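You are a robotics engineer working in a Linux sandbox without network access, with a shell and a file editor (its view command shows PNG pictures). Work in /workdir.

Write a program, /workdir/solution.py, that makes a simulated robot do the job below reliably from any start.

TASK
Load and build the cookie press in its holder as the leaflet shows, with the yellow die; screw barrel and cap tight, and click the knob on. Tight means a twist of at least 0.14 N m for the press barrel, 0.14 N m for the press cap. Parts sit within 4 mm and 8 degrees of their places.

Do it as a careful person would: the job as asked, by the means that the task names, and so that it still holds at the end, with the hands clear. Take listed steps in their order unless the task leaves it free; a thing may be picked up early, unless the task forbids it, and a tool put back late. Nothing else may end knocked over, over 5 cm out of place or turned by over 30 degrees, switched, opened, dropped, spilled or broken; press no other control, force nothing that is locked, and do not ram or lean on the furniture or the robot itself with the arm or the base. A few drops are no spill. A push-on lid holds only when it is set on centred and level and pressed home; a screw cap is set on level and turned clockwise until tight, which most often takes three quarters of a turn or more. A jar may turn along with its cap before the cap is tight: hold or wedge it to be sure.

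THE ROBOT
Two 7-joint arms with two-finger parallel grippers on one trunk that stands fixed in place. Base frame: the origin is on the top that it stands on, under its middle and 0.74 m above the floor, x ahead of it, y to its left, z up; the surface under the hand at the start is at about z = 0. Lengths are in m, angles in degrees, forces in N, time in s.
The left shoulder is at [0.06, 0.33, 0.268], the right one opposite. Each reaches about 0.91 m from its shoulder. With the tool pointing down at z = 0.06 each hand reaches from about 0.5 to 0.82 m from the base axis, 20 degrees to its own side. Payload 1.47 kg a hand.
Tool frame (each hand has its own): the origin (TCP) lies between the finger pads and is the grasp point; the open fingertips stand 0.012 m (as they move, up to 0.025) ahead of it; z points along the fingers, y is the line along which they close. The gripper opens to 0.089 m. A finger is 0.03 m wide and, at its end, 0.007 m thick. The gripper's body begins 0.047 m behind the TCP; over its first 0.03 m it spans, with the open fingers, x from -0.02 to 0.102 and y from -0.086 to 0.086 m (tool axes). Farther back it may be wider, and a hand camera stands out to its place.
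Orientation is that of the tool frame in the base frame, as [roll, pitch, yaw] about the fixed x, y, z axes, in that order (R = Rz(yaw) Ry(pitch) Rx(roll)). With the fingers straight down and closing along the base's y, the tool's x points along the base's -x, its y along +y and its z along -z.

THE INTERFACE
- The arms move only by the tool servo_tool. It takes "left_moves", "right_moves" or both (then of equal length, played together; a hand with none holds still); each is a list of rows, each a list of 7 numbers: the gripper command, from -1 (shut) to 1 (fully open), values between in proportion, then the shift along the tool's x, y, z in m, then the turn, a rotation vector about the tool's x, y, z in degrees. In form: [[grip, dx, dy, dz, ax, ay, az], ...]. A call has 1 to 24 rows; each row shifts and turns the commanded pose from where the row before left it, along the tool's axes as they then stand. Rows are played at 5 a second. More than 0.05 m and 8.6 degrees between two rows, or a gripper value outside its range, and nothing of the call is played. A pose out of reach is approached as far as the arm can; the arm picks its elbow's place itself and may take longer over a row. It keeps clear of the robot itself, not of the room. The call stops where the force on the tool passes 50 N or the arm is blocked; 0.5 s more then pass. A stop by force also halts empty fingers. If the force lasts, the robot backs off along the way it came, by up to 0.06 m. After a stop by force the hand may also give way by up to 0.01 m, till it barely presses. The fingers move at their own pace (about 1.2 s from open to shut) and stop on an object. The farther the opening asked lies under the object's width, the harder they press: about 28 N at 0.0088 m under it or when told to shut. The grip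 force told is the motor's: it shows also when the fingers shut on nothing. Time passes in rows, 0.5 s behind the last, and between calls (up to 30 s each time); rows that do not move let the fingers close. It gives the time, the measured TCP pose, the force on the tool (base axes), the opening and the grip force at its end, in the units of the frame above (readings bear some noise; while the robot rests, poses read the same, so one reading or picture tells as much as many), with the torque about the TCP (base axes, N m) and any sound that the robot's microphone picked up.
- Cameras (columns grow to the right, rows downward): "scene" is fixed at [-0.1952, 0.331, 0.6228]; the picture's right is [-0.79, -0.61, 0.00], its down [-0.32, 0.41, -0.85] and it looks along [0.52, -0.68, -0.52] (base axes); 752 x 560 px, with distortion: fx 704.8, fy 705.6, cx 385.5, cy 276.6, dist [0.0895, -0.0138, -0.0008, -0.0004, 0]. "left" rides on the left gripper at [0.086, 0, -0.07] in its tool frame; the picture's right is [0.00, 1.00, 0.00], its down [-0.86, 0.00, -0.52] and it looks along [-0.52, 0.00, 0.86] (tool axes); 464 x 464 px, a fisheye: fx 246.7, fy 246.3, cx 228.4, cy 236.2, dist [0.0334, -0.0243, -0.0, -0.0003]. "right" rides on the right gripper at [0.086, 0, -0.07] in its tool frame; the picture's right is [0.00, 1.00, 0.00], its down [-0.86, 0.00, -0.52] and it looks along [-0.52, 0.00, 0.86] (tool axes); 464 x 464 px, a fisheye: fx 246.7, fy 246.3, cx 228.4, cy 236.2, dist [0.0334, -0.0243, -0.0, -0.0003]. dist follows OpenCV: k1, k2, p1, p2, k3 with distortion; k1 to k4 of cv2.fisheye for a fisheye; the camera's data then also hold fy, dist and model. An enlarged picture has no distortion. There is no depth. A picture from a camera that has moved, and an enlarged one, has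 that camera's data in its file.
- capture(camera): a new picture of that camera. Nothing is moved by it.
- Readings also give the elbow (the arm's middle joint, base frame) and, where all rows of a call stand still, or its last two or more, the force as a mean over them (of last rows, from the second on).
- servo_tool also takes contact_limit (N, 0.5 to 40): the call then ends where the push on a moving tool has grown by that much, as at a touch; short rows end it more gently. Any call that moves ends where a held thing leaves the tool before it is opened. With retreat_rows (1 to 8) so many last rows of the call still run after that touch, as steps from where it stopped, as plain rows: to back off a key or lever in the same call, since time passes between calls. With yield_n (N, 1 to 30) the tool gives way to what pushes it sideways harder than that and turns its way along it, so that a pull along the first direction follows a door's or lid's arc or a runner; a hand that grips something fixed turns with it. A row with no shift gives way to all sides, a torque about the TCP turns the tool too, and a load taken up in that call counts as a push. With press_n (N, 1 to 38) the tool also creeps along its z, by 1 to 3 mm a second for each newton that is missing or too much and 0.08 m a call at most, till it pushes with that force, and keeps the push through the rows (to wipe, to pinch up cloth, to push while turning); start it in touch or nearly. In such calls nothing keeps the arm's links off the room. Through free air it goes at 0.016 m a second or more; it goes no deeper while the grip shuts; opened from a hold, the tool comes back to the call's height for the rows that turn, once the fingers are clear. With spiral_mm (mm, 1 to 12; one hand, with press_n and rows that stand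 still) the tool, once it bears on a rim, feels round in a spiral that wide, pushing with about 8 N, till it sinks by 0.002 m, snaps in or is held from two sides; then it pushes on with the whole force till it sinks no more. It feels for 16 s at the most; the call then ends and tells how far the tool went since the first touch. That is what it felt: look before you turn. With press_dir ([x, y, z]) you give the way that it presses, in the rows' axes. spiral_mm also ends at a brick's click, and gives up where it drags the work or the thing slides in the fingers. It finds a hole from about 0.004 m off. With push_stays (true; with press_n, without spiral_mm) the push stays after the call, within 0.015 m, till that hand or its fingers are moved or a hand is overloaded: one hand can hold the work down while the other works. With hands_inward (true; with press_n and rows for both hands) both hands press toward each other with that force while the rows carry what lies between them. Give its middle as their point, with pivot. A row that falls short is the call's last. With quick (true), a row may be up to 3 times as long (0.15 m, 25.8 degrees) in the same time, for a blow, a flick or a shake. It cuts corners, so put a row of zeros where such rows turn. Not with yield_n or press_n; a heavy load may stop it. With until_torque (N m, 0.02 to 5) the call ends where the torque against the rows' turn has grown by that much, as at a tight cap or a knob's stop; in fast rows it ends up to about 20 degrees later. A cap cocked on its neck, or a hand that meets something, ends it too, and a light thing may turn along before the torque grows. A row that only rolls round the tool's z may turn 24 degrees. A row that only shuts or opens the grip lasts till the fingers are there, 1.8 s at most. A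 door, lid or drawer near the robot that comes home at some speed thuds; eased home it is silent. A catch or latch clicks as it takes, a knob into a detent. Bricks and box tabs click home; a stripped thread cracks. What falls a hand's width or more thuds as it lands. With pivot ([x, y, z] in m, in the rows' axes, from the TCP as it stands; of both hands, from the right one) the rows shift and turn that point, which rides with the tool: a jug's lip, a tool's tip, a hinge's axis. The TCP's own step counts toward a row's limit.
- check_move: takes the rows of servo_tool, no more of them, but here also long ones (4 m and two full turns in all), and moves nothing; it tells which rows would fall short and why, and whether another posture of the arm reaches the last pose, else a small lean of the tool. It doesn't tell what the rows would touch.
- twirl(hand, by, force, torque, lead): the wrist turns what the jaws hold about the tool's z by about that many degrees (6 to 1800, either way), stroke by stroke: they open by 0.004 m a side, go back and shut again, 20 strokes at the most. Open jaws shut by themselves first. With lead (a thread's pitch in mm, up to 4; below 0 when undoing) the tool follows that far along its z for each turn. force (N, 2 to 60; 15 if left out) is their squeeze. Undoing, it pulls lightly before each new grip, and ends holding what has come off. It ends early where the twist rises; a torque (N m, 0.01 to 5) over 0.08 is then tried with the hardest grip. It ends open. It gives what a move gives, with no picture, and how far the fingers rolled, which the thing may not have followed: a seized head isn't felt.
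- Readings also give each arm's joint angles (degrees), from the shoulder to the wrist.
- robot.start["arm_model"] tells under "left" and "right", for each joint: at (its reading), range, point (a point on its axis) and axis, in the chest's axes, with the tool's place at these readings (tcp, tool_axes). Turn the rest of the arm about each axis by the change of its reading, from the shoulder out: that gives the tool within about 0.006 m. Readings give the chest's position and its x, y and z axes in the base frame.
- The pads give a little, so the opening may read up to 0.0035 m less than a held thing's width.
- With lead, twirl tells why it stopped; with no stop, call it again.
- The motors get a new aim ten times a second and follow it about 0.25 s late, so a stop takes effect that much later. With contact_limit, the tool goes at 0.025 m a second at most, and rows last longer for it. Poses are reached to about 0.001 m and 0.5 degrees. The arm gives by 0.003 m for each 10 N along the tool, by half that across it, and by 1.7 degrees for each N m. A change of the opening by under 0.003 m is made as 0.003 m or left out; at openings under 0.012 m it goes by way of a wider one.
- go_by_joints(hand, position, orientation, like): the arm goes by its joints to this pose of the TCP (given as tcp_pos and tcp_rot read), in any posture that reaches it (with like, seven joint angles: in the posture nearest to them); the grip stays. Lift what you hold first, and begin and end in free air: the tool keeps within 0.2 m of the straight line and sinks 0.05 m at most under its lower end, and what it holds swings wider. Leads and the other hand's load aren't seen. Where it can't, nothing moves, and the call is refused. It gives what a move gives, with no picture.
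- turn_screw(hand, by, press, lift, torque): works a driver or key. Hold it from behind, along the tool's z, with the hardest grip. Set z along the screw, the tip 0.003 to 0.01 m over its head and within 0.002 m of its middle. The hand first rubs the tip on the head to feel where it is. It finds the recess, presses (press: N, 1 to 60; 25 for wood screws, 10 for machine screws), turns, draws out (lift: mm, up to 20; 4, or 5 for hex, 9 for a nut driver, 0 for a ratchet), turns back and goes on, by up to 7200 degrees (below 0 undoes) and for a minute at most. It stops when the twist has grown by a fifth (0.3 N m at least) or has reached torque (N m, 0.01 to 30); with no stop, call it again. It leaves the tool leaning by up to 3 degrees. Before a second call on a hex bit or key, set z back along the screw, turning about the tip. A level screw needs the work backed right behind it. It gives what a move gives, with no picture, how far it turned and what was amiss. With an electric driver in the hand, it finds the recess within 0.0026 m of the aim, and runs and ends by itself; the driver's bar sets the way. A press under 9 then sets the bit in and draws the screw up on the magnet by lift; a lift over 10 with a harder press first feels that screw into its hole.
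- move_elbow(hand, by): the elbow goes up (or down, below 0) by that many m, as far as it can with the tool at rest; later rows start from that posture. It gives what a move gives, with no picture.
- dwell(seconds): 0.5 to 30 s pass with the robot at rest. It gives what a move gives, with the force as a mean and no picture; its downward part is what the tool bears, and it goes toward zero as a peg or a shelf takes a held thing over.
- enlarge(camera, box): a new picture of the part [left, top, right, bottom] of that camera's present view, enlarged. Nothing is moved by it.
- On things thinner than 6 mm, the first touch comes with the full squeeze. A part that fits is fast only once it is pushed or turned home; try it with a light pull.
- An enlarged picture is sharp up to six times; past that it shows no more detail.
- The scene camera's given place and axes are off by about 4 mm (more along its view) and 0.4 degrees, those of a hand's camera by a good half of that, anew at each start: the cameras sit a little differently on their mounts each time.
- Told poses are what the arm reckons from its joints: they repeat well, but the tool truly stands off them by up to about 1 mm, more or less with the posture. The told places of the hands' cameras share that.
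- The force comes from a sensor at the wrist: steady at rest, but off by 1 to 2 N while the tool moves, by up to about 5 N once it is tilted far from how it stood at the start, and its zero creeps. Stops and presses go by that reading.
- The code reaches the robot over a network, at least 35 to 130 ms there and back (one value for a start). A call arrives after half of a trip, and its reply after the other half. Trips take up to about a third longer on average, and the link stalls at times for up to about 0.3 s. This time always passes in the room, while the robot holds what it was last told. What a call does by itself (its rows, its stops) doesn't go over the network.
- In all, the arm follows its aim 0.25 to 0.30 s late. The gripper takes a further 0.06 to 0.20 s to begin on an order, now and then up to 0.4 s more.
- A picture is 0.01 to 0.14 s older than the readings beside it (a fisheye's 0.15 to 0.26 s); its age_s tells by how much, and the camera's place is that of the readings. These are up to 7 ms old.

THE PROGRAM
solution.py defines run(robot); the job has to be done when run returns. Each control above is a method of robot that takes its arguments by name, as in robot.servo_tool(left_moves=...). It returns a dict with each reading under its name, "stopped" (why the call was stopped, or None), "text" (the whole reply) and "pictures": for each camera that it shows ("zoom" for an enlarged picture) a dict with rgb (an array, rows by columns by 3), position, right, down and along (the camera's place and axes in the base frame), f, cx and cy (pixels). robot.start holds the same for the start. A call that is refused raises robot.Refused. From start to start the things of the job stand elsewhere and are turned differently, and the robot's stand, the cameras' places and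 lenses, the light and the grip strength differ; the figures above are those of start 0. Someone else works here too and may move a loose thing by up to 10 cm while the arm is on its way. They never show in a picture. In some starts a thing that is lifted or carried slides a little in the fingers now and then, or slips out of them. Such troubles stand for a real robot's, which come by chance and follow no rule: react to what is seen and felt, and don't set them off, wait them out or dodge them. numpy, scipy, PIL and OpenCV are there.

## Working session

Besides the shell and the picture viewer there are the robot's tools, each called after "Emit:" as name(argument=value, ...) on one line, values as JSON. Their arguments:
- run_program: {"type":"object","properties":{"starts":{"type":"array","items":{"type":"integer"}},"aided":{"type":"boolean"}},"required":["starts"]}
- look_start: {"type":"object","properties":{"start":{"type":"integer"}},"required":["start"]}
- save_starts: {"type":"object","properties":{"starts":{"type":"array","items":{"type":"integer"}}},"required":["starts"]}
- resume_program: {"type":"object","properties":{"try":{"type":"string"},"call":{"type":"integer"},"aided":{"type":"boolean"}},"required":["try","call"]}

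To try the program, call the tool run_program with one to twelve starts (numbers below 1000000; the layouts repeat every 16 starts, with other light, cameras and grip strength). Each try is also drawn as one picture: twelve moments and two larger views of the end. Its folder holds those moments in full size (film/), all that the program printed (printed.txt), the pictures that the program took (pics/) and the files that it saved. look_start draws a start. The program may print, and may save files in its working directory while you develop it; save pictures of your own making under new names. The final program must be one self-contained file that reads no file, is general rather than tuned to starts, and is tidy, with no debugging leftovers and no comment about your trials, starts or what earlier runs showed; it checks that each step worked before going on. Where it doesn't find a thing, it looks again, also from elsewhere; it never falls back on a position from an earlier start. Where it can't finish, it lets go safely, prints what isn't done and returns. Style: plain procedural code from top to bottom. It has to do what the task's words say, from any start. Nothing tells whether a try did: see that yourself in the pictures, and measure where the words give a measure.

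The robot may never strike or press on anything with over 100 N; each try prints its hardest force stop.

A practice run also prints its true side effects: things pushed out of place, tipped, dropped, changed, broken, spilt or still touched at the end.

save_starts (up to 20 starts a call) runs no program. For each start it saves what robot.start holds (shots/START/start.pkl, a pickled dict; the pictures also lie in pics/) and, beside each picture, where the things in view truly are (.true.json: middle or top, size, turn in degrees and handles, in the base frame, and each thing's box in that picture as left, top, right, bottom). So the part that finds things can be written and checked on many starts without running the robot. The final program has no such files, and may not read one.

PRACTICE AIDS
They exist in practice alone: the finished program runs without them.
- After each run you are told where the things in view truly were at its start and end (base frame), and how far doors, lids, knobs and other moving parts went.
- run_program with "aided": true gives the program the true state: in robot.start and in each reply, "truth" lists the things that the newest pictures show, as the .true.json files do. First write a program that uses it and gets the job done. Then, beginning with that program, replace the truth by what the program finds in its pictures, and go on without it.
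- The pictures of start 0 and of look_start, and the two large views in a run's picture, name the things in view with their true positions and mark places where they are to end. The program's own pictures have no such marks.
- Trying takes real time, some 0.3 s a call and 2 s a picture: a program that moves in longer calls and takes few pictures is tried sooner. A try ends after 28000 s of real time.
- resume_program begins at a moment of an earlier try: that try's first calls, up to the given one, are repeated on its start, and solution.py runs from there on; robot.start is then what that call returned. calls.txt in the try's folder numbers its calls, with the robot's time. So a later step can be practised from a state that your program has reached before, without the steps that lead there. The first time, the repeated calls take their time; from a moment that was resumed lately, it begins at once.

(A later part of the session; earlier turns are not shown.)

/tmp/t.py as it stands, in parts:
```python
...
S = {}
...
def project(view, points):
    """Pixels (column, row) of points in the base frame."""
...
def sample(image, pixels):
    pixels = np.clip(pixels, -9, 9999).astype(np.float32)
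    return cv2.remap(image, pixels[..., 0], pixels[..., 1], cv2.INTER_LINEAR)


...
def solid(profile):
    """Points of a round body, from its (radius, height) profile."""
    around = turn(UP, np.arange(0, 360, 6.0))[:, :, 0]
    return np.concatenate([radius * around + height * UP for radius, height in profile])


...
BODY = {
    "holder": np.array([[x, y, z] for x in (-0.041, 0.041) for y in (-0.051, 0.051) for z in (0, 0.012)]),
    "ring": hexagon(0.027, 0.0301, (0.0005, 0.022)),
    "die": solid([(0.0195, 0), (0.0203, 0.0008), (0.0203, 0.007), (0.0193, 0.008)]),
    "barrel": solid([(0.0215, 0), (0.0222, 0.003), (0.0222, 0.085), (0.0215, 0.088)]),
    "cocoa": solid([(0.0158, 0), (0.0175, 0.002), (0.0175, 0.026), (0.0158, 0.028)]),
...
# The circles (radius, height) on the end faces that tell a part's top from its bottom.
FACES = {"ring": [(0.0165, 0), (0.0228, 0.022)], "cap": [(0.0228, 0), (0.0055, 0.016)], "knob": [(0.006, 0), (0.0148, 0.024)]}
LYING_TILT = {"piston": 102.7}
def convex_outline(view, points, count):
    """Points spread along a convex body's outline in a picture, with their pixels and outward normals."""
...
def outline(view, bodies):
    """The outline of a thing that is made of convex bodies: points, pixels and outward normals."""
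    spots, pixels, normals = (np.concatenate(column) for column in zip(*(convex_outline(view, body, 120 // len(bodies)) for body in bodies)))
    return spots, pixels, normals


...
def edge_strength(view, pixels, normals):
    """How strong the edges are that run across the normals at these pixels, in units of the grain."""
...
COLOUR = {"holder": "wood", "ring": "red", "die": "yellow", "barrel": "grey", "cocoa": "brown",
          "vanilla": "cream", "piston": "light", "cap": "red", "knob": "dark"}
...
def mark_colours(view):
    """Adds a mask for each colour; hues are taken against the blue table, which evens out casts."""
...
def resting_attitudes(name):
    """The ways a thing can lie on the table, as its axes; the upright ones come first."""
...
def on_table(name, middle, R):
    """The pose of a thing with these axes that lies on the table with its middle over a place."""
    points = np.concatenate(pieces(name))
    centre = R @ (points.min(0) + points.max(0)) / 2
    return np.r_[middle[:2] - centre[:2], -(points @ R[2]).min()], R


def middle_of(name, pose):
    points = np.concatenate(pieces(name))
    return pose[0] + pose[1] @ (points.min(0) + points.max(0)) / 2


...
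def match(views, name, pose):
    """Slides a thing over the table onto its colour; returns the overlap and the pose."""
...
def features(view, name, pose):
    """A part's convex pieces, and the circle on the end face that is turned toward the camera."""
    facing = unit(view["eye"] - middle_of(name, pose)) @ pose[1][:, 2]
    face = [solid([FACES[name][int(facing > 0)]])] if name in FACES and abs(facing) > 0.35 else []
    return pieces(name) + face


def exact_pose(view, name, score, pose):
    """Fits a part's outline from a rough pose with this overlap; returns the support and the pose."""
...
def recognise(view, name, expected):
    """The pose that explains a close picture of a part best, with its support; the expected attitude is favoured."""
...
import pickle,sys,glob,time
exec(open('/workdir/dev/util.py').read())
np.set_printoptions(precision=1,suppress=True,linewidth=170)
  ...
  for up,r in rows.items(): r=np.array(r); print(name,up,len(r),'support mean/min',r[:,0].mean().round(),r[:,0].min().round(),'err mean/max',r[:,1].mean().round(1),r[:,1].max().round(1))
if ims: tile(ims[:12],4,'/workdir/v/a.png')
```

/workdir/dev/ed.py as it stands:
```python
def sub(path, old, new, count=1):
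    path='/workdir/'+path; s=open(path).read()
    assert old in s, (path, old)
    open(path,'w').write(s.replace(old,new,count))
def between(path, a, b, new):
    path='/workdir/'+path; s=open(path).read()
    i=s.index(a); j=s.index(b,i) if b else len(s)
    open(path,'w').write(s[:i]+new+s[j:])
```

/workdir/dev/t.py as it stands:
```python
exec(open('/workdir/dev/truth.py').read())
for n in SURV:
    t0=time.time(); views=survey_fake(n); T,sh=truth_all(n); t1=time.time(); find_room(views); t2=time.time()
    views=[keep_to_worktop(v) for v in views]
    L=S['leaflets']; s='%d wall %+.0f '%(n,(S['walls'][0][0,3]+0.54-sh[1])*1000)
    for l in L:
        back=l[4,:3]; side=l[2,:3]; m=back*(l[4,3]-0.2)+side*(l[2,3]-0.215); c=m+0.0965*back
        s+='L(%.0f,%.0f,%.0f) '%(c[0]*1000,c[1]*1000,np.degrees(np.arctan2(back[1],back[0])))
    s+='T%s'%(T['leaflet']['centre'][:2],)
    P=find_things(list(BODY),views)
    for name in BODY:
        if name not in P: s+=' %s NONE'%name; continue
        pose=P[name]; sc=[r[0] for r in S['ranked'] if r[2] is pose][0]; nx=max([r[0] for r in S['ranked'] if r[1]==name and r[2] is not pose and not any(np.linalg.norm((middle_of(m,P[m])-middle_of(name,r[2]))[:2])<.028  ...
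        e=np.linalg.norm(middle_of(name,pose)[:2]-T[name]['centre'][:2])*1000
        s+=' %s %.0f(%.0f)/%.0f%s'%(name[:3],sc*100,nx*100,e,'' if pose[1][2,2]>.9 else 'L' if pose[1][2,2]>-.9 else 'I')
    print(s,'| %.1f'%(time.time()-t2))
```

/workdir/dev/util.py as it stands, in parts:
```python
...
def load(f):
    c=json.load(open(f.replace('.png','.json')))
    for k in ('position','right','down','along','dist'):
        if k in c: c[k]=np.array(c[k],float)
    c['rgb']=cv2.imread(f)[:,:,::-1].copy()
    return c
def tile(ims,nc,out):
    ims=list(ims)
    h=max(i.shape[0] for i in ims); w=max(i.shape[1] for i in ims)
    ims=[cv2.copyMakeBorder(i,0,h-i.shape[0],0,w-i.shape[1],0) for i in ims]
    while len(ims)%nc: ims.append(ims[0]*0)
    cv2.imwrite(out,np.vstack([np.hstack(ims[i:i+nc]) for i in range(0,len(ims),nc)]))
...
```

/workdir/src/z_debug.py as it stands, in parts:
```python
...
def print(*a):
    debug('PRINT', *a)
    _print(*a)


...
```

```bash
cd /workdir && cat dev/util.py | head -40; ls runs/023_start8/*inspect*; cat > dev/t9.py <<'EOF'
import pickle,sys,glob
exec(open('/workdir/dev/util.py').read())
np.set_printoptions(precision=1,suppress=True,linewidth=200)
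def debug(*a): pass
name=sys.argv[1]
ims=[]
for f in sorted(glob.glob(f'/workdir/runs/0[12][0-9]_*/d*_inspect_{name}.pkl')):
    d=pickle.load(open(f,'rb')); t=d.get('truth')
    if not t: continue
    c=np.array(t['centre'])
    if np.linalg.norm(middle_of(name,d['pose'])-c)>0.015: continue
    up=round(np.cos(np.radians(t['tilt'])))
    if up==0: continue
    v=dict(d['view'],rgb=d['rgb'],clear=d['clear'].astype(np.float32))
    H=BODY[name][:,2].max()
    c=np.r_[middle_of(name,d['pose'])[:2],H]
    out=[]
    for r in np.arange(0.004,0.028,0.00025):
        sp,px,n=convex_outline(v,solid([(r,0)])+c,120)
        s=edge_strength(v,px[None],n[None])[0]
        out.append((np.mean(s>2.5),r))
    out=np.array(out)
    pk=[(round(r*1000,2),round(s,2)) for k,(s,r) in enumerate(out) if s>0.4 and s==out[max(0,k-4):k+5,0].max()]
    print(f[14:40],up,round(d['pose'][1][2,2]),pk)
    # rectified top face
    tk=np.arange(-0.034,0.034,0.0002); g=np.stack(np.meshgrid(tk,tk,[0.0],indexing='ij'),-1)[:,:,0]
    im=sample(d['rgb'],project(v,g+c))[:,:,::-1].copy()
    cv2.putText(im,f[14:30]+' %d'%up,(3,14),0,0.5,(255,0,255),1)
    ims.append((up,im))
ims.sort(key=lambda t:t[0])
tile([i for _,i in ims[:12]],4,'/workdir/v/a.png')
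EOF
cat src/[a-h]_*.py dev/t9.py > /tmp/t.py; python3 /tmp/t.py ring
```

```text
import json,glob
def load(f):
    c=json.load(open(f.replace('.png','.json')))
    for k in ('position','right','down','along','dist'):
        if k in c: c[k]=np.array(c[k],float)
    c['rgb']=cv2.imread(f)[:,:,::-1].copy()
    return c
def tile(ims,nc,out):
    ims=list(ims)
    h=max(i.shape[0] for i in ims); w=max(i.shape[1] for i in ims)
    ims=[cv2.copyMakeBorder(i,0,h-i.shape[0],0,w-i.shape[1],0) for i in ims]
    while len(ims)%nc: ims.append(ims[0]*0)
    cv2.imwrite(out,np.vstack([np.hstack(ims[i:i+nc]) for i in range(0,len(ims),nc)]))
def draw_body(im,view,body,pose,col=(0,255,0),sc=1):
    _,px,n=outline(view,[body@pose[1].T+pose[0]])
    for u in px[::2]: cv2.circle(im,tuple(np.round((u+0.5)*sc*8-4).astype(int)),4,col,-1,cv2.LINE_AA,3)
runs/023_start8/d091_inspect_ring.jpg
runs/023_start8/d091_inspect_ring.pkl
runs/023_start8/d193_inspect_ring.jpg
runs/023_start8/d193_inspect_ring.pkl
runs/023_start8/d292_inspect_ring.jpg
runs/023_start8/d292_inspect_ring.pkl
runs/023_start8/d325_inspect_die.jpg
runs/023_start8/d325_inspect_die.pkl
runs/023_start8/d393_inspect_die.jpg
runs/023_start8/d393_inspect_die.pkl
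runs/023_start8/d459_inspect_die.jpg
runs/023_start8/d459_inspect_die.pkl
runs/023_start8/d508_inspect_die.jpg
runs/023_start8/d508_inspect_die.pkl
runs/023_start8/d575_inspect_die.jpg
runs/023_start8/d575_inspect_die.pkl
019_start2/d054_inspect_ri 1 1 [(np.float64(25.0), np.float64(1.0)), (np.float64(27.75), np.float64(0.77))]
019_start2/d081_inspect_ri 1 1 [(np.float64(22.5), np.float64(0.82)), (np.float64(24.75), np.float64(0.99)), (np.float64(25.0), np.float64(0.99)), (np.float64(27.75), np.float64(0.72))]
019_start9/d053_inspect_ri 1 1 [(np.float64(22.0), np.float64(0.84)), (np.float64(22.25), np.float64(0.84)), (np.float64(24.25), np.float64(1.0)), (np.float64(24.5), np.float64(1.0)), (np.float64(24.75), np.float64(1.0)), (np.float64(27.75), np.float64(0.72))]
021_start0/d059_inspect_ri 1 1 [(np.float64(7.0), np.float64(0.47)), (np.float64(18.5), np.float64(0.51)), (np.float64(22.75), np.float64(0.84)), (np.float64(24.5), np.float64(1.0)), (np.float64(24.75), np.float64(1.0)), (np.float64(25.0), np.float64(1.0)), (np.float64(25.25), np.float64(1.0)), (np.float64(27.75), np.float64(0.73))]
021_start0/d062_inspect_ri 1 1 [(np.float64(7.5), np.float64(0.48)), (np.float64(7.75), np.float64(0.48)), (np.float64(8.0), np.float64(0.48)), (np.float64(18.25), np.float64(0.51)), (np.float64(22.25), np.float64(0.86)), (np.float64(24.5), np.float64(1.0)), (np.float64(24.75), np.float64(1.0)), (np.float64(25.0), np.float64(1.0)), (np.float64(25.25), np.float64(1.0)), (np.float64(27.75), np.float64(0.75))]
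021_start1/d054_inspect_ri 1 1 [(np.float64(18.75), np.float64(0.51)), (np.float64(24.0), np.float64(1.0)), (np.float64(24.25), np.float64(1.0)), (np.float64(24.5), np.float64(1.0)), (np.float64(24.75), np.float64(1.0)), (np.float64(25.0), np.float64(1.0)), (np.float64(25.25), np.float64(1.0)), (np.float64(25.5), np.float64(1.0)), (np.float64(25.75), np.float64(1.0)), (np.float64(27.75), np.float64(0.7))]
021_start1/d089_inspect_ri 1 1 [(np.float64(22.5), np.float64(0.5)), (np.float64(27.5), np.float64(0.52))]
021_start1/d179_inspect_ri 1 1 [(np.float64(15.25), np.float64(0.41)), (np.float64(18.5), np.float64(0.42)), (np.float64(18.75), np.float64(0.42)), (np.float64(22.25), np.float64(0.83)), (np.float64(22.5), np.float64(0.83)), (np.float64(24.75), np.float64(1.0)), (np.float64(25.0), np.float64(1.0)), (np.float64(25.25), np.float64(1.0)), (np.float64(27.75), np.float64(0.7))]
021_start3/d054_inspect_ri 1 1 [(np.float64(18.25), np.float64(0.42)), (np.float64(22.25), np.float64(0.84)), (np.float64(24.5), np.float64(0.93)), (np.float64(24.75), np.float64(0.93)), (np.float64(27.75), np.float64(0.72))]
021_start4/d056_inspect_ri 1 1 [(np.float64(18.25), np.float64(0.54)), (np.float64(24.0), np.float64(1.0)), (np.float64(24.25), np.float64(1.0)), (np.float64(24.5), np.float64(1.0)), (np.float64(24.75), np.float64(1.0)), (np.float64(25.0), np.float64(1.0)), (np.float64(25.25), np.float64(1.0)), (np.float64(25.5), np.float64(1.0)), (np.float64(27.75), np.float64(0.77))]
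021_start5/d055_inspect_ri 1 1 [(np.float64(18.5), np.float64(0.43)), (np.float64(21.75), np.float64(0.86)), (np.float64(22.0), np.float64(0.86)), (np.float64(24.5), np.float64(1.0)), (np.float64(24.75), np.float64(1.0)), (np.float64(25.0), np.float64(1.0)), (np.float64(25.25), np.float64(1.0)), (np.float64(25.5), np.float64(1.0)), (np.float64(25.75), np.float64(1.0)), (np.float64(27.75), np.float64(0.67))]
021_start5/d149_inspect_ri 1 1 [(np.float64(22.75), np.float64(0.5)), (np.float64(26.75), np.float64(0.57)), (np.float64(27.0), np.float64(0.57))]
021_start5/d152_inspect_ri 1 1 [(np.float64(22.75), np.float64(0.57)), (np.float64(23.0), np.float64(0.57)), (np.float64(26.75), np.float64(0.6)), (np.float64(27.0), np.float64(0.6))]
021_start5/d248_inspect_ri 1 1 [(np.float64(23.0), np.float64(0.58)), (np.float64(23.5), np.float64(0.58)), (np.float64(26.75), np.float64(0.6)), (np.float64(27.0), np.float64(0.6))]
021_start6/d060_inspect_ri 1 1 [(np.float64(22.5), np.float64(0.82)), (np.float64(24.5), np.float64(1.0)), (np.float64(24.75), np.float64(1.0)), (np.float64(25.0), np.float64(1.0)), (np.float64(25.25), np.float64(1.0)), (np.float64(27.75), np.float64(0.71))]
023_start10/d057_inspect_r 1 1 [(np.float64(22.25), np.float64(0.87)), (np.float64(24.25), np.float64(1.0)), (np.float64(24.5), np.float64(1.0)), (np.float64(24.75), np.float64(1.0)), (np.float64(25.0), np.float64(1.0)), (np.float64(25.25), np.float64(1.0)), (np.float64(25.5), np.float64(1.0)), (np.float64(25.75), np.float64(1.0)), (np.float64(27.75), np.float64(0.68))]
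023_start2/d054_inspect_ri 1 1 [(np.float64(24.5), np.float64(1.0)), (np.float64(24.75), np.float64(1.0)), (np.float64(25.0), np.float64(1.0)), (np.float64(25.25), np.float64(1.0)), (np.float64(27.75), np.float64(0.76))]
023_start2/d081_inspect_ri 1 1 [(np.float64(22.5), np.float64(0.87)), (np.float64(24.75), np.float64(1.0)), (np.float64(25.0), np.float64(1.0)), (np.float64(25.25), np.float64(1.0)), (np.float64(27.75), np.float64(0.71))]
023_start3/d054_inspect_ri 1 1 [(np.float64(8.0), np.float64(0.41)), (np.float64(22.25), np.float64(0.84)), (np.float64(24.75), np.float64(0.93)), (np.float64(27.75), np.float64(0.71))]
023_start3/d094_inspect_ri 1 1 [(np.float64(22.25), np.float64(0.84)), (np.float64(24.5), np.float64(1.0)), (np.float64(24.75), np.float64(1.0)), (np.float64(25.0), np.float64(1.0)), (np.float64(27.75), np.float64(0.7))]
023_start5/d055_inspect_ri 1 1 [(np.float64(18.25), np.float64(0.46)), (np.float64(22.0), np.float64(0.87)), (np.float64(24.75), np.float64(1.0)), (np.float64(25.0), np.float64(1.0)), (np.float64(25.25), np.float64(1.0)), (np.float64(25.5), np.float64(1.0)), (np.float64(25.75), np.float64(1.0)), (np.float64(27.75), np.float64(0.68))]
023_start7/d055_inspect_ri 1 1 [(np.float64(21.0), np.float64(0.52)), (np.float64(21.25), np.float64(0.52)), (np.float64(25.0), np.float64(0.98)), (np.float64(27.75), np.float64(0.75))]
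023_start7/d076_inspect_ri 1 1 [(np.float64(18.0), np.float64(0.46)), (np.float64(22.25), np.float64(0.88)), (np.float64(24.5), np.float64(1.0)), (np.float64(24.75), np.float64(1.0)), (np.float64(25.0), np.float64(1.0)), (np.float64(25.25), np.float64(1.0)), (np.float64(27.75), np.float64(0.75))]
023_start8/d091_inspect_ri 1 1 [(np.float64(19.0), np.float64(0.51)), (np.float64(22.5), np.float64(0.86)), (np.float64(24.75), np.float64(1.0)), (np.float64(25.0), np.float64(1.0)), (np.float64(25.25), np.float64(1.0)), (np.float64(27.75), np.float64(0.71))]
023_start8/d193_inspect_ri 1 1 [(np.float64(14.75), np.float64(0.42)), (np.float64(15.0), np.float64(0.42)), (np.float64(18.0), np.float64(0.64)), (np.float64(22.25), np.float64(0.85)), (np.float64(24.75), np.float64(0.96)), (np.float64(27.75), np.float64(0.73))]
023_start8/d292_inspect_ri -1 1 [(np.float64(15.5), np.float64(1.0)), (np.float64(15.75), np.float64(1.0)), (np.float64(16.0), np.float64(1.0)), (np.float64(16.25), np.float64(1.0)), (np.float64(16.5), np.float64(1.0)), (np.float64(27.75), np.float64(0.79))]
```

View /workdir/v/a.png

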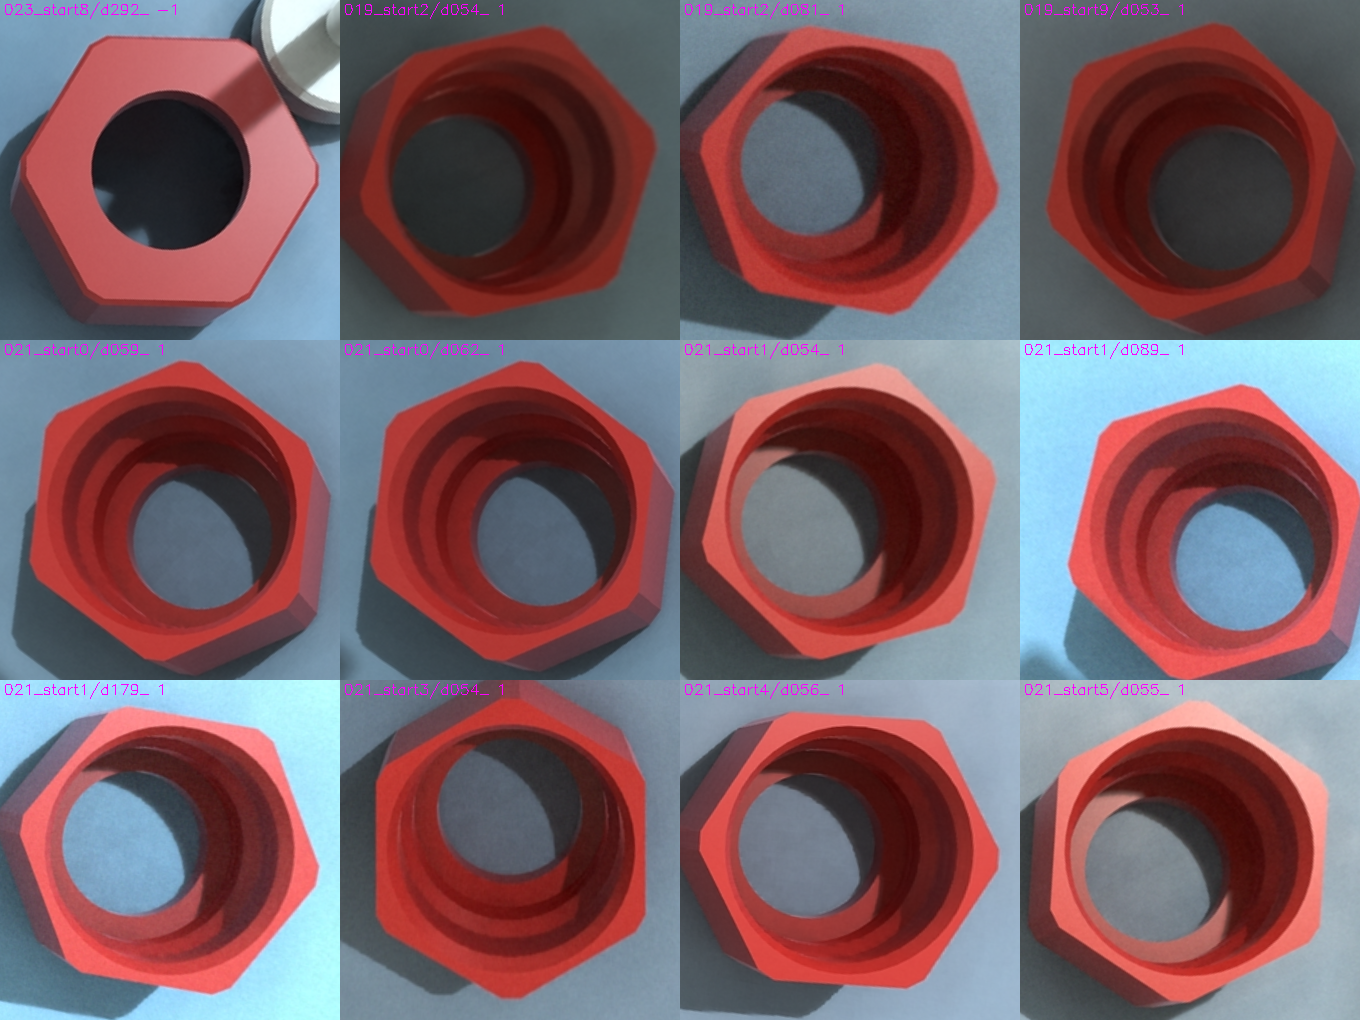

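```bash
cd /workdir && python3 - <<'EOF'
exec(open('/workdir/dev/ed.py').read())
sub('src/e_fit.py','FACES = {"ring": [(0.0165, 0), (0.0228, 0.022)], "cap": [(0.0228, 0), (0.0055, 0.016)], "knob": [(0.006, 0), (0.0148, 0.024)]}',
 'FACES = {"ring": [(0.016, 0), (0.0248, 0.022)], "cap": [(0.0228, 0), (0.0055, 0.016)], "knob": [(0.006, 0), (0.0148, 0.024)]}')
EOF
cat src/[a-h]_*.py dev/t8.py > /tmp/t.py; python3 /tmp/t.py ring;  cat src/[a-h]_*.py dev/t9.py > /tmp/t.py; python3 /tmp/t.py knob | sed 's/np.float64//g' | cut -c1-200
```

```text
ring 1 75 support mean/min 91.0 82.0 err mean/max 1.0 1.9
ring -1 3 support mean/min 99.0 98.0 err mean/max 0.5 0.5
020_start9/d389_inspect_kn 1 1 [((14.75), (0.98))]
021_start0/d421_inspect_kn 1 1 [((15.0), (1.0))]
021_start0/d470_inspect_kn 1 1 [((14.75), (0.82)), ((15.0), (0.82))]
021_start1/d578_inspect_kn 1 1 [((14.75), (0.96))]
021_start1/d620_inspect_kn 1 1 [((15.25), (0.67))]
021_start4/d535_inspect_kn 1 1 [((14.75), (1.0))]
021_start4/d592_inspect_kn 1 1 [((14.75), (0.98))]
021_start6/d541_inspect_kn 1 1 [((14.75), (1.0))]
021_start6/d587_inspect_kn 1 1 [((15.0), (0.94))]
023_start7/d453_inspect_kn 1 1 [((14.75), (0.99)), ((15.0), (0.99))]
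023_start7/d501_inspect_kn 1 0 [((13.0), (0.45))]
023_start7/d518_inspect_kn 1 0 [((13.0), (0.44))]
023_start7/d646_inspect_kn 1 1 [((14.75), (1.0))]
```

```bash
cd /workdir && cp v/a.png v/b.png; cat src/[a-h]_*.py dev/t8.py > /tmp/t.py; python3 /tmp/t.py knob,cap,die,piston,cocoa,vanilla,barrel
```

```text
   021_start0/d421_inspect_knob.pkl true 0 expected 0 got -1 sup 0.50 err 2.6
knob 1 39 support mean/min 75.0 50.0 err mean/max 1.2 2.6
knob 0 6 support mean/min 68.0 62.0 err mean/max 1.2 1.5
cap 1 21 support mean/min 89.0 80.0 err mean/max 1.2 2.2
die 1 23 support mean/min 91.0 83.0 err mean/max 1.1 2.1
piston 1 14 support mean/min 74.0 66.0 err mean/max 1.2 1.7
cocoa 1 18 support mean/min 100.0 93.0 err mean/max 0.9 1.8
vanilla 1 14 support mean/min 100.0 95.0 err mean/max 0.8 1.2
   021_start0/d171_inspect_barrel.pkl true 90 expected 0 got 0 sup 0.62 err 2.5
   021_start3/d215_inspect_barrel.pkl true 180 expected 0 got 1 sup 0.60 err 2.9
   021_start3/d218_inspect_barrel.pkl true 180 expected 0 got 1 sup 0.56 err 2.7
   021_start6/d234_inspect_barrel.pkl true 180 expected 0 got 1 sup 0.80 err 2.6
barrel 0 88 support mean/min 68.0 58.0 err mean/max 0.9 2.5
barrel 1 50 support mean/min 72.0 56.0 err mean/max 1.0 2.9
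```

View /workdir/v/b.png

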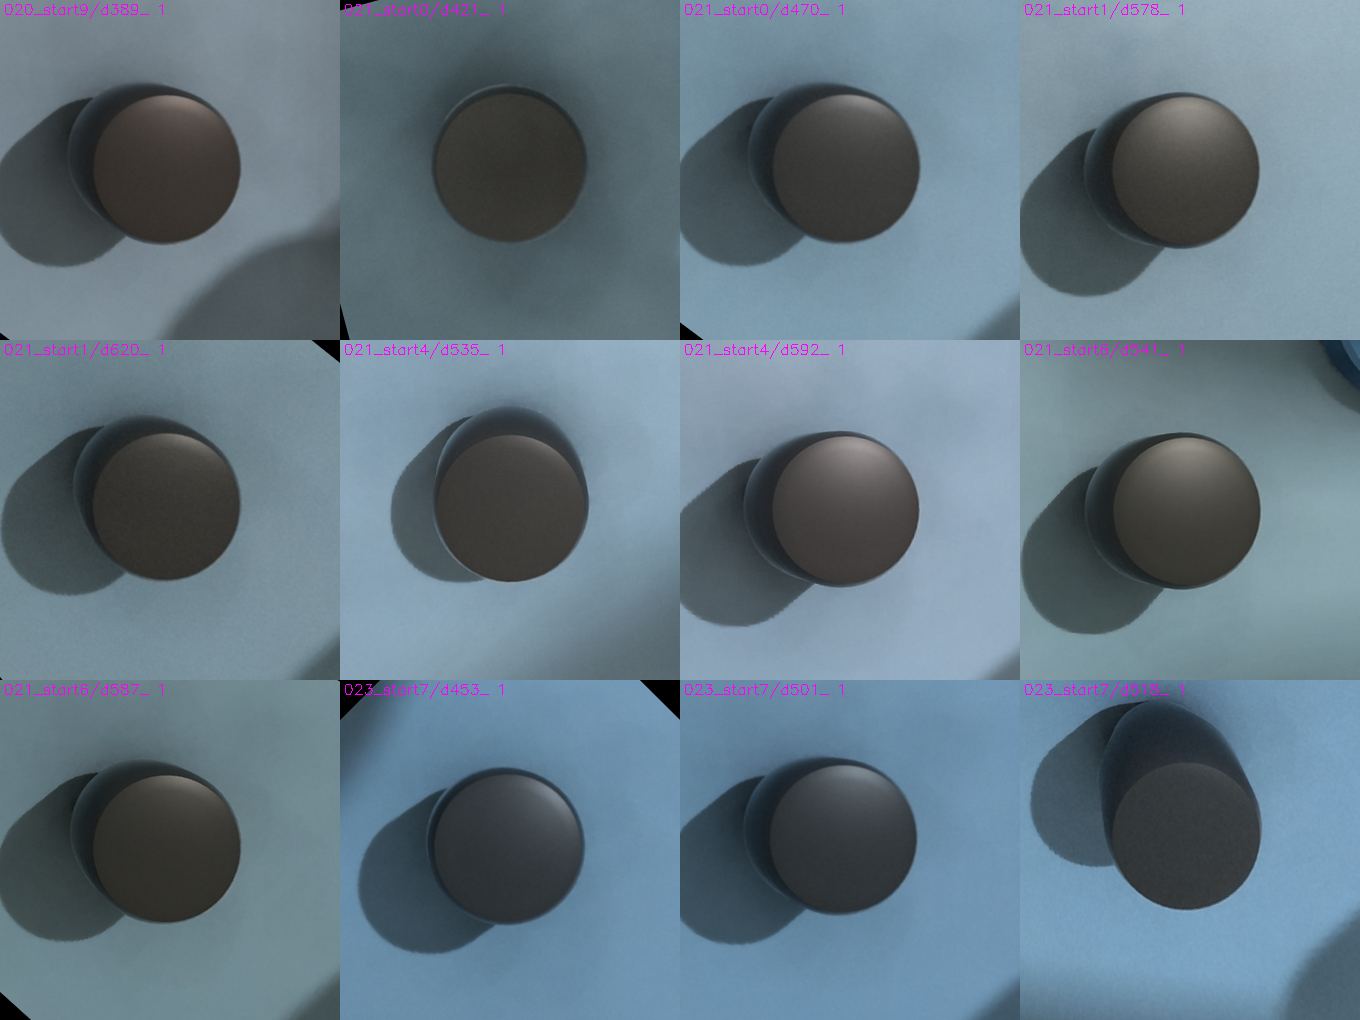

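```bash
cd /workdir && cat > dev/t10.py <<'EOF'
import pickle,sys,glob
exec(open('/workdir/dev/util.py').read())
np.set_printoptions(precision=1,suppress=True,linewidth=200)
def debug(*a): print(*a)
f=sys.argv[1]
d=pickle.load(open('/workdir/runs/'+f,'rb')); name=d['name']; S['table']=d['table']
v=mark_colours(dict(d['view'],rgb=d['rgb'],clear=d['clear'].astype(np.float32)))
print(d['truth']); print(d['table'])
c=middle_of(name,d['pose'])
att=resting_attitudes(name)
sup,pose=recognise(v,name,on_table(name,c,att[int(sys.argv[2]) if len(sys.argv)>2 else 0]))
im=v['rgb'][:,:,::-1].copy(); im[v['clear']==0]=im[v['clear']==0]*0.8+np.array([0,40,0])
for u in outline(v,[b@pose[1].T+pose[0] for b in features(v,name,pose)])[1]: cv2.circle(im,tuple(np.round(u*8).astype(int)),8,(0,255,0),-1,cv2.LINE_AA,3)
m=cv2.cvtColor((v[COLOUR[name]]*255).astype(np.uint8),cv2.COLOR_GRAY2BGR)
tile([im,m],2,'/workdir/v/a.png')
EOF
cat src/[a-h]_*.py dev/t10.py > /tmp/t.py; python3 /tmp/t.py 021_start0/d421_inspect_knob.pkl 5
```

```text
{'name': 'press knob', 'centre': [0.142, -0.44, 0.012], 'size': [0.032, 0.032, 0.024], 'yaw': -118.0, 'tilt': 0, 'foot_top_z': [0.0, 0.024]}
{'right': array([4.8, 4.9, 5. ], dtype=float32), 'left': array([4.8, 5. , 5.1], dtype=float32)}
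inspect knob score 0.85 support 0.29 [ 141.5 -440.3   16. ] up 0.0
inspect knob score 0.90 support 0.48 [ 143.2 -441.7   12. ] up 1.0
inspect knob score 0.96 support 0.50 [ 144.1 -441.5   12. ] up -1.0
inspect knob score 0.86 support 0.39 [ 144.3 -441.3   16. ] up 0.0
inspect knob score 0.86 support 0.40 [ 144.3 -441.5   16. ] up 0.0
inspect knob score 0.86 support 0.48 [ 142.1 -441.8   16. ] up 0.0
inspect knob score 0.86 support 0.48 [ 142.1 -442.4   16. ] up 0.0
```

View /workdir/v/a.png

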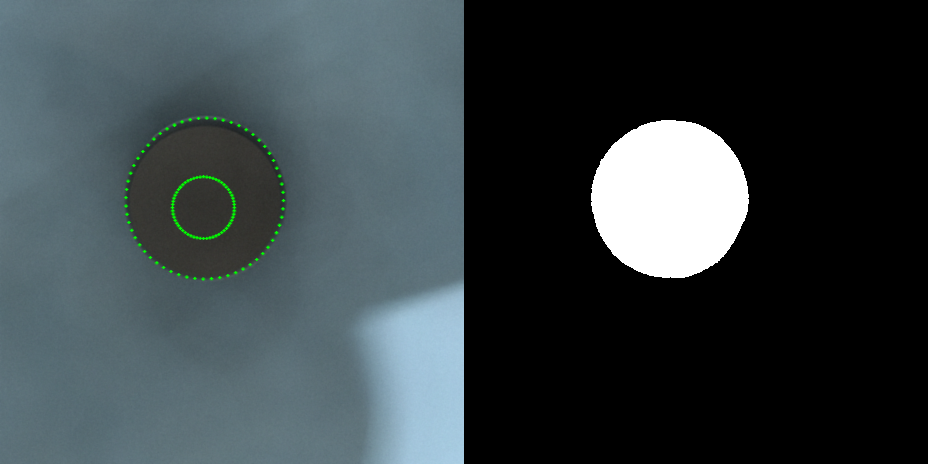

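```bash
cd /workdir && cat > dev/t11.py <<'EOF'
import pickle,sys,glob
np.set_printoptions(precision=2,suppress=True,linewidth=200)
def debug(*a): pass
D=[]
for f in sorted(glob.glob('/workdir/runs/0[12][0-9]_*/d*_inspect_knob.pkl')):
    d=pickle.load(open(f,'rb')); t=d.get('truth')
    if not t or np.linalg.norm(middle_of('knob',d['pose'])-t['centre'])>0.015: continue
    S['table']=d['table']
    D.append((mark_colours(dict(d['view'],rgb=d['rgb'],clear=d['clear'].astype(np.float32))),t,d))
for prof in ([(0.0113, 0), (0.016, 0.01), (0.016, 0.0218), (0.0148, 0.024)],
             [(0.0113, 0), (0.016, 0.01), (0.016, 0.019), (0.0148, 0.024)],
             [(0.0113, 0), (0.016, 0.01), (0.016, 0.016), (0.0148, 0.024)],
             [(0.0113, 0), (0.0158, 0.01), (0.0158, 0.019), (0.0148, 0.024)],
             [(0.0113, 0), (0.016, 0.01), (0.0148, 0.024)],
             [(0.0113, 0), (0.016, 0.01), (0.0155, 0.021), (0.0148, 0.024)]):
    BODY['knob']=solid(prof); r=[]
    for v,t,d in D:
        up=round(np.cos(np.radians(t['tilt'])))
        att=[R for R in resting_attitudes('knob') if round(R[2,2])==up]
        tries=sorted((match([v],'knob',on_table('knob',np.array(t['centre']),R)) for R in att),key=lambda t:-t[0])
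        r.append(max(exact_pose(v,'knob',*x)[0] for x in tries[:3]))
    print(prof,'\n',np.array(r),np.mean(r).round(3))
EOF
cat src/[a-h]_*.py dev/t11.py > /tmp/t.py; python3 /tmp/t.py
```

```text
[(0.0113, 0), (0.016, 0.01), (0.016, 0.0218), (0.0148, 0.024)] 
 [0.77 0.47 0.76 0.77 0.76 0.72 0.8  0.78 0.78 0.64 0.76 0.81 0.62 0.71 0.78] 0.728
[(0.0113, 0), (0.016, 0.01), (0.016, 0.019), (0.0148, 0.024)] 
 [0.81 0.68 0.81 0.78 0.8  0.75 0.79 0.78 0.81 0.85 0.77 0.8  0.65 0.72 0.81] 0.773
[(0.0113, 0), (0.016, 0.01), (0.016, 0.016), (0.0148, 0.024)] 
 [0.74 0.72 0.76 0.72 0.78 0.72 0.78 0.74 0.78 0.88 0.76 0.79 0.62 0.72 0.77] 0.753
[(0.0113, 0), (0.0158, 0.01), (0.0158, 0.019), (0.0148, 0.024)] 
 [0.78 0.8  0.79 0.77 0.82 0.78 0.81 0.78 0.83 0.92 0.79 0.88 0.7  0.86 0.82] 0.808
[(0.0113, 0), (0.016, 0.01), (0.0148, 0.024)] 
 [0.74 0.68 0.77 0.72 0.75 0.71 0.75 0.74 0.78 0.84 0.73 0.78 0.62 0.8  0.76] 0.745
[(0.0113, 0), (0.016, 0.01), (0.0155, 0.021), (0.0148, 0.024)] 
 [0.8  0.7  0.79 0.75 0.79 0.75 0.8  0.78 0.81 0.85 0.77 0.79 0.63 0.75 0.78] 0.769
```

```bash
cd /workdir && python3 - <<'EOF'
s=open('dev/t11.py').read()
a=s.index('for prof in (');b=s.index("    BODY['knob']")
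s=s[:a]+"""for prof in ([(0.0113, 0), (0.0156, 0.01), (0.0156, 0.019), (0.0148, 0.024)],
 [(0.0113, 0), (0.0157, 0.01), (0.0157, 0.021), (0.0148, 0.024)],
 [(0.010, 0), (0.0157, 0.01), (0.0157, 0.020), (0.0148, 0.024)],
 [(0.0113, 0), (0.0157, 0.012), (0.0157, 0.020), (0.0148, 0.024)],
 [(0.0113, 0), (0.0157, 0.008), (0.0157, 0.020), (0.0148, 0.024)],
 [(0.0113, 0), (0.0154, 0.010), (0.0154, 0.021), (0.0148, 0.024)],):
"""+s[b:]
open('dev/t11.py','w').write(s)
EOF
cat src/[a-h]_*.py dev/t11.py > /tmp/t.py; python3 /tmp/t.py
```

```text
[(0.0113, 0), (0.0156, 0.01), (0.0156, 0.019), (0.0148, 0.024)] 
 [0.81 0.82 0.8  0.76 0.82 0.84 0.82 0.8  0.82 0.89 0.8  0.88 0.69 0.84 0.82] 0.814
[(0.0113, 0), (0.0157, 0.01), (0.0157, 0.021), (0.0148, 0.024)] 
 [0.83 0.8  0.82 0.81 0.85 0.84 0.8  0.84 0.83 0.89 0.8  0.88 0.69 0.86 0.82] 0.824
[(0.01, 0), (0.0157, 0.01), (0.0157, 0.02), (0.0148, 0.024)] 
 [0.83 0.82 0.82 0.78 0.83 0.85 0.82 0.82 0.85 0.91 0.78 0.85 0.73 0.82 0.82] 0.823
[(0.0113, 0), (0.0157, 0.012), (0.0157, 0.02), (0.0148, 0.024)] 
 [0.86 0.82 0.87 0.83 0.82 0.87 0.89 0.85 0.84 0.91 0.84 0.9  0.74 0.83 0.84] 0.848
[(0.0113, 0), (0.0157, 0.008), (0.0157, 0.02), (0.0148, 0.024)] 
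 [0.76 0.77 0.75 0.74 0.75 0.78 0.78 0.76 0.75 0.91 0.71 0.81 0.62 0.74 0.74] 0.758
[(0.0113, 0), (0.0154, 0.01), (0.0154, 0.021), (0.0148, 0.024)] 
 [0.91 0.77 0.88 0.81 0.87 0.89 0.87 0.84 0.88 0.9  0.83 0.85 0.65 0.81 0.87] 0.842
```

```bash
cd /workdir && python3 - <<'EOF'
exec(open('/workdir/dev/ed.py').read())
sub('src/e_fit.py','[(0.0113, 0), (0.016, 0.01), (0.016, 0.0218), (0.0148, 0.024)]','[(0.0113, 0), (0.0156, 0.012), (0.0156, 0.021), (0.0148, 0.024)]')
EOF
cat src/[a-h]_*.py dev/t8.py > /tmp/t.py; python3 /tmp/t.py knob; cat dev/t5.py; cat dev/build.sh; cat src/[a-i]_*.py dev/t5.py > /tmp/t.py; timeout 500 python3 /tmp/t.py 2>&1 | tail -20
```

```text
knob 1 39 support mean/min 89.0 82.0 err mean/max 1.2 2.1
knob 0 6 support mean/min 77.0 69.0 err mean/max 1.4 1.5
exec(open('/workdir/dev/t4.py').read().split("if __name__")[0])
for n in (16,18,22,24,26,27):
    setup(n); S['swivel']={}; S['held']=None
    for name in list(GRIP)[:-1]:
        S['things'].pop(name); S['built'].append(name)
    for hand in HANDS:
        t0=time.time(); pl=plan_handover(hand); print(n,'  handover',hand,len(pl),[(round(p['merit']*1000),round(heading(p['R'][:,0])),round(p['q'][2]),round(p['standing'][2]),len(knob_grasps(p,S['things']['knob']))) for p in pl[:5]],'%.1fs'%(time.time()-t0))
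#!/bin/bash
# usage: dev/build.sh [run/state.pkl]
cd /workdir; cat src/*.py > solution.py
if [ -n "$1" ]; then sed -i "s#^RESUME = None#RESUME = '$1'#" solution.py; fi
python3 -m py_compile solution.py && rm -rf __pycache__
16   handover right 15 [(21, -90, 22, -4, 0), (21, -105, 22, -4, 0), (21, -120, 22, -4, 0), (20, -75, 22, -29, 0), (20, -90, 22, -30, 0)] 0.8s
16   handover left 2 [(11, -60, 83, -21, 0), (-1, -105, 83, -48, 0)] 0.9s
18   handover right 14 [(22, -90, 0, -2, 78), (22, -105, 0, -3, 66), (22, -120, 0, -3, 49), (21, -105, 0, -29, 66), (21, -105, 0, 23, 66)] 0.8s
18   handover left 4 [(18, -75, 49, -45, 0), (15, -60, 49, -44, 0), (9, -45, 49, -42, 0), (8, -90, 80, -46, 0)] 0.8s
22   handover right 14 [(20, -105, 43, -6, 0), (20, -120, 43, -5, 0), (19, -90, 43, -31, 0), (19, -105, 43, -31, 0), (19, -105, 43, 20, 0)] 0.9s
22   handover left 0 [] 0.8s
24   handover right 8 [(21, -105, 21, -5, 0), (21, -120, 21, -5, 0), (20, -90, 21, -30, 0), (20, -105, 21, -31, 0), (20, -105, 21, 21, 0)] 0.8s
24   handover left 0 [] 0.6s
26   handover right 11 [(20, -105, 42, -6, 0), (20, -120, 42, -5, 0), (19, -105, 42, -32, 0), (19, -120, 42, -30, 0), (19, -120, 42, 20, 0)] 0.8s
26   handover left 0 [] 0.7s
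27   handover right 9 [(21, -90, 22, -4, 0), (21, -105, 22, -5, 0), (21, -120, 22, -4, 0), (20, -90, 22, -30, 0), (20, -105, 22, -30, 0)] 0.8s
27   handover left 0 [] 0.7s
```

```bash
cd /workdir && dev/build.sh
```

```text
(no output)
```

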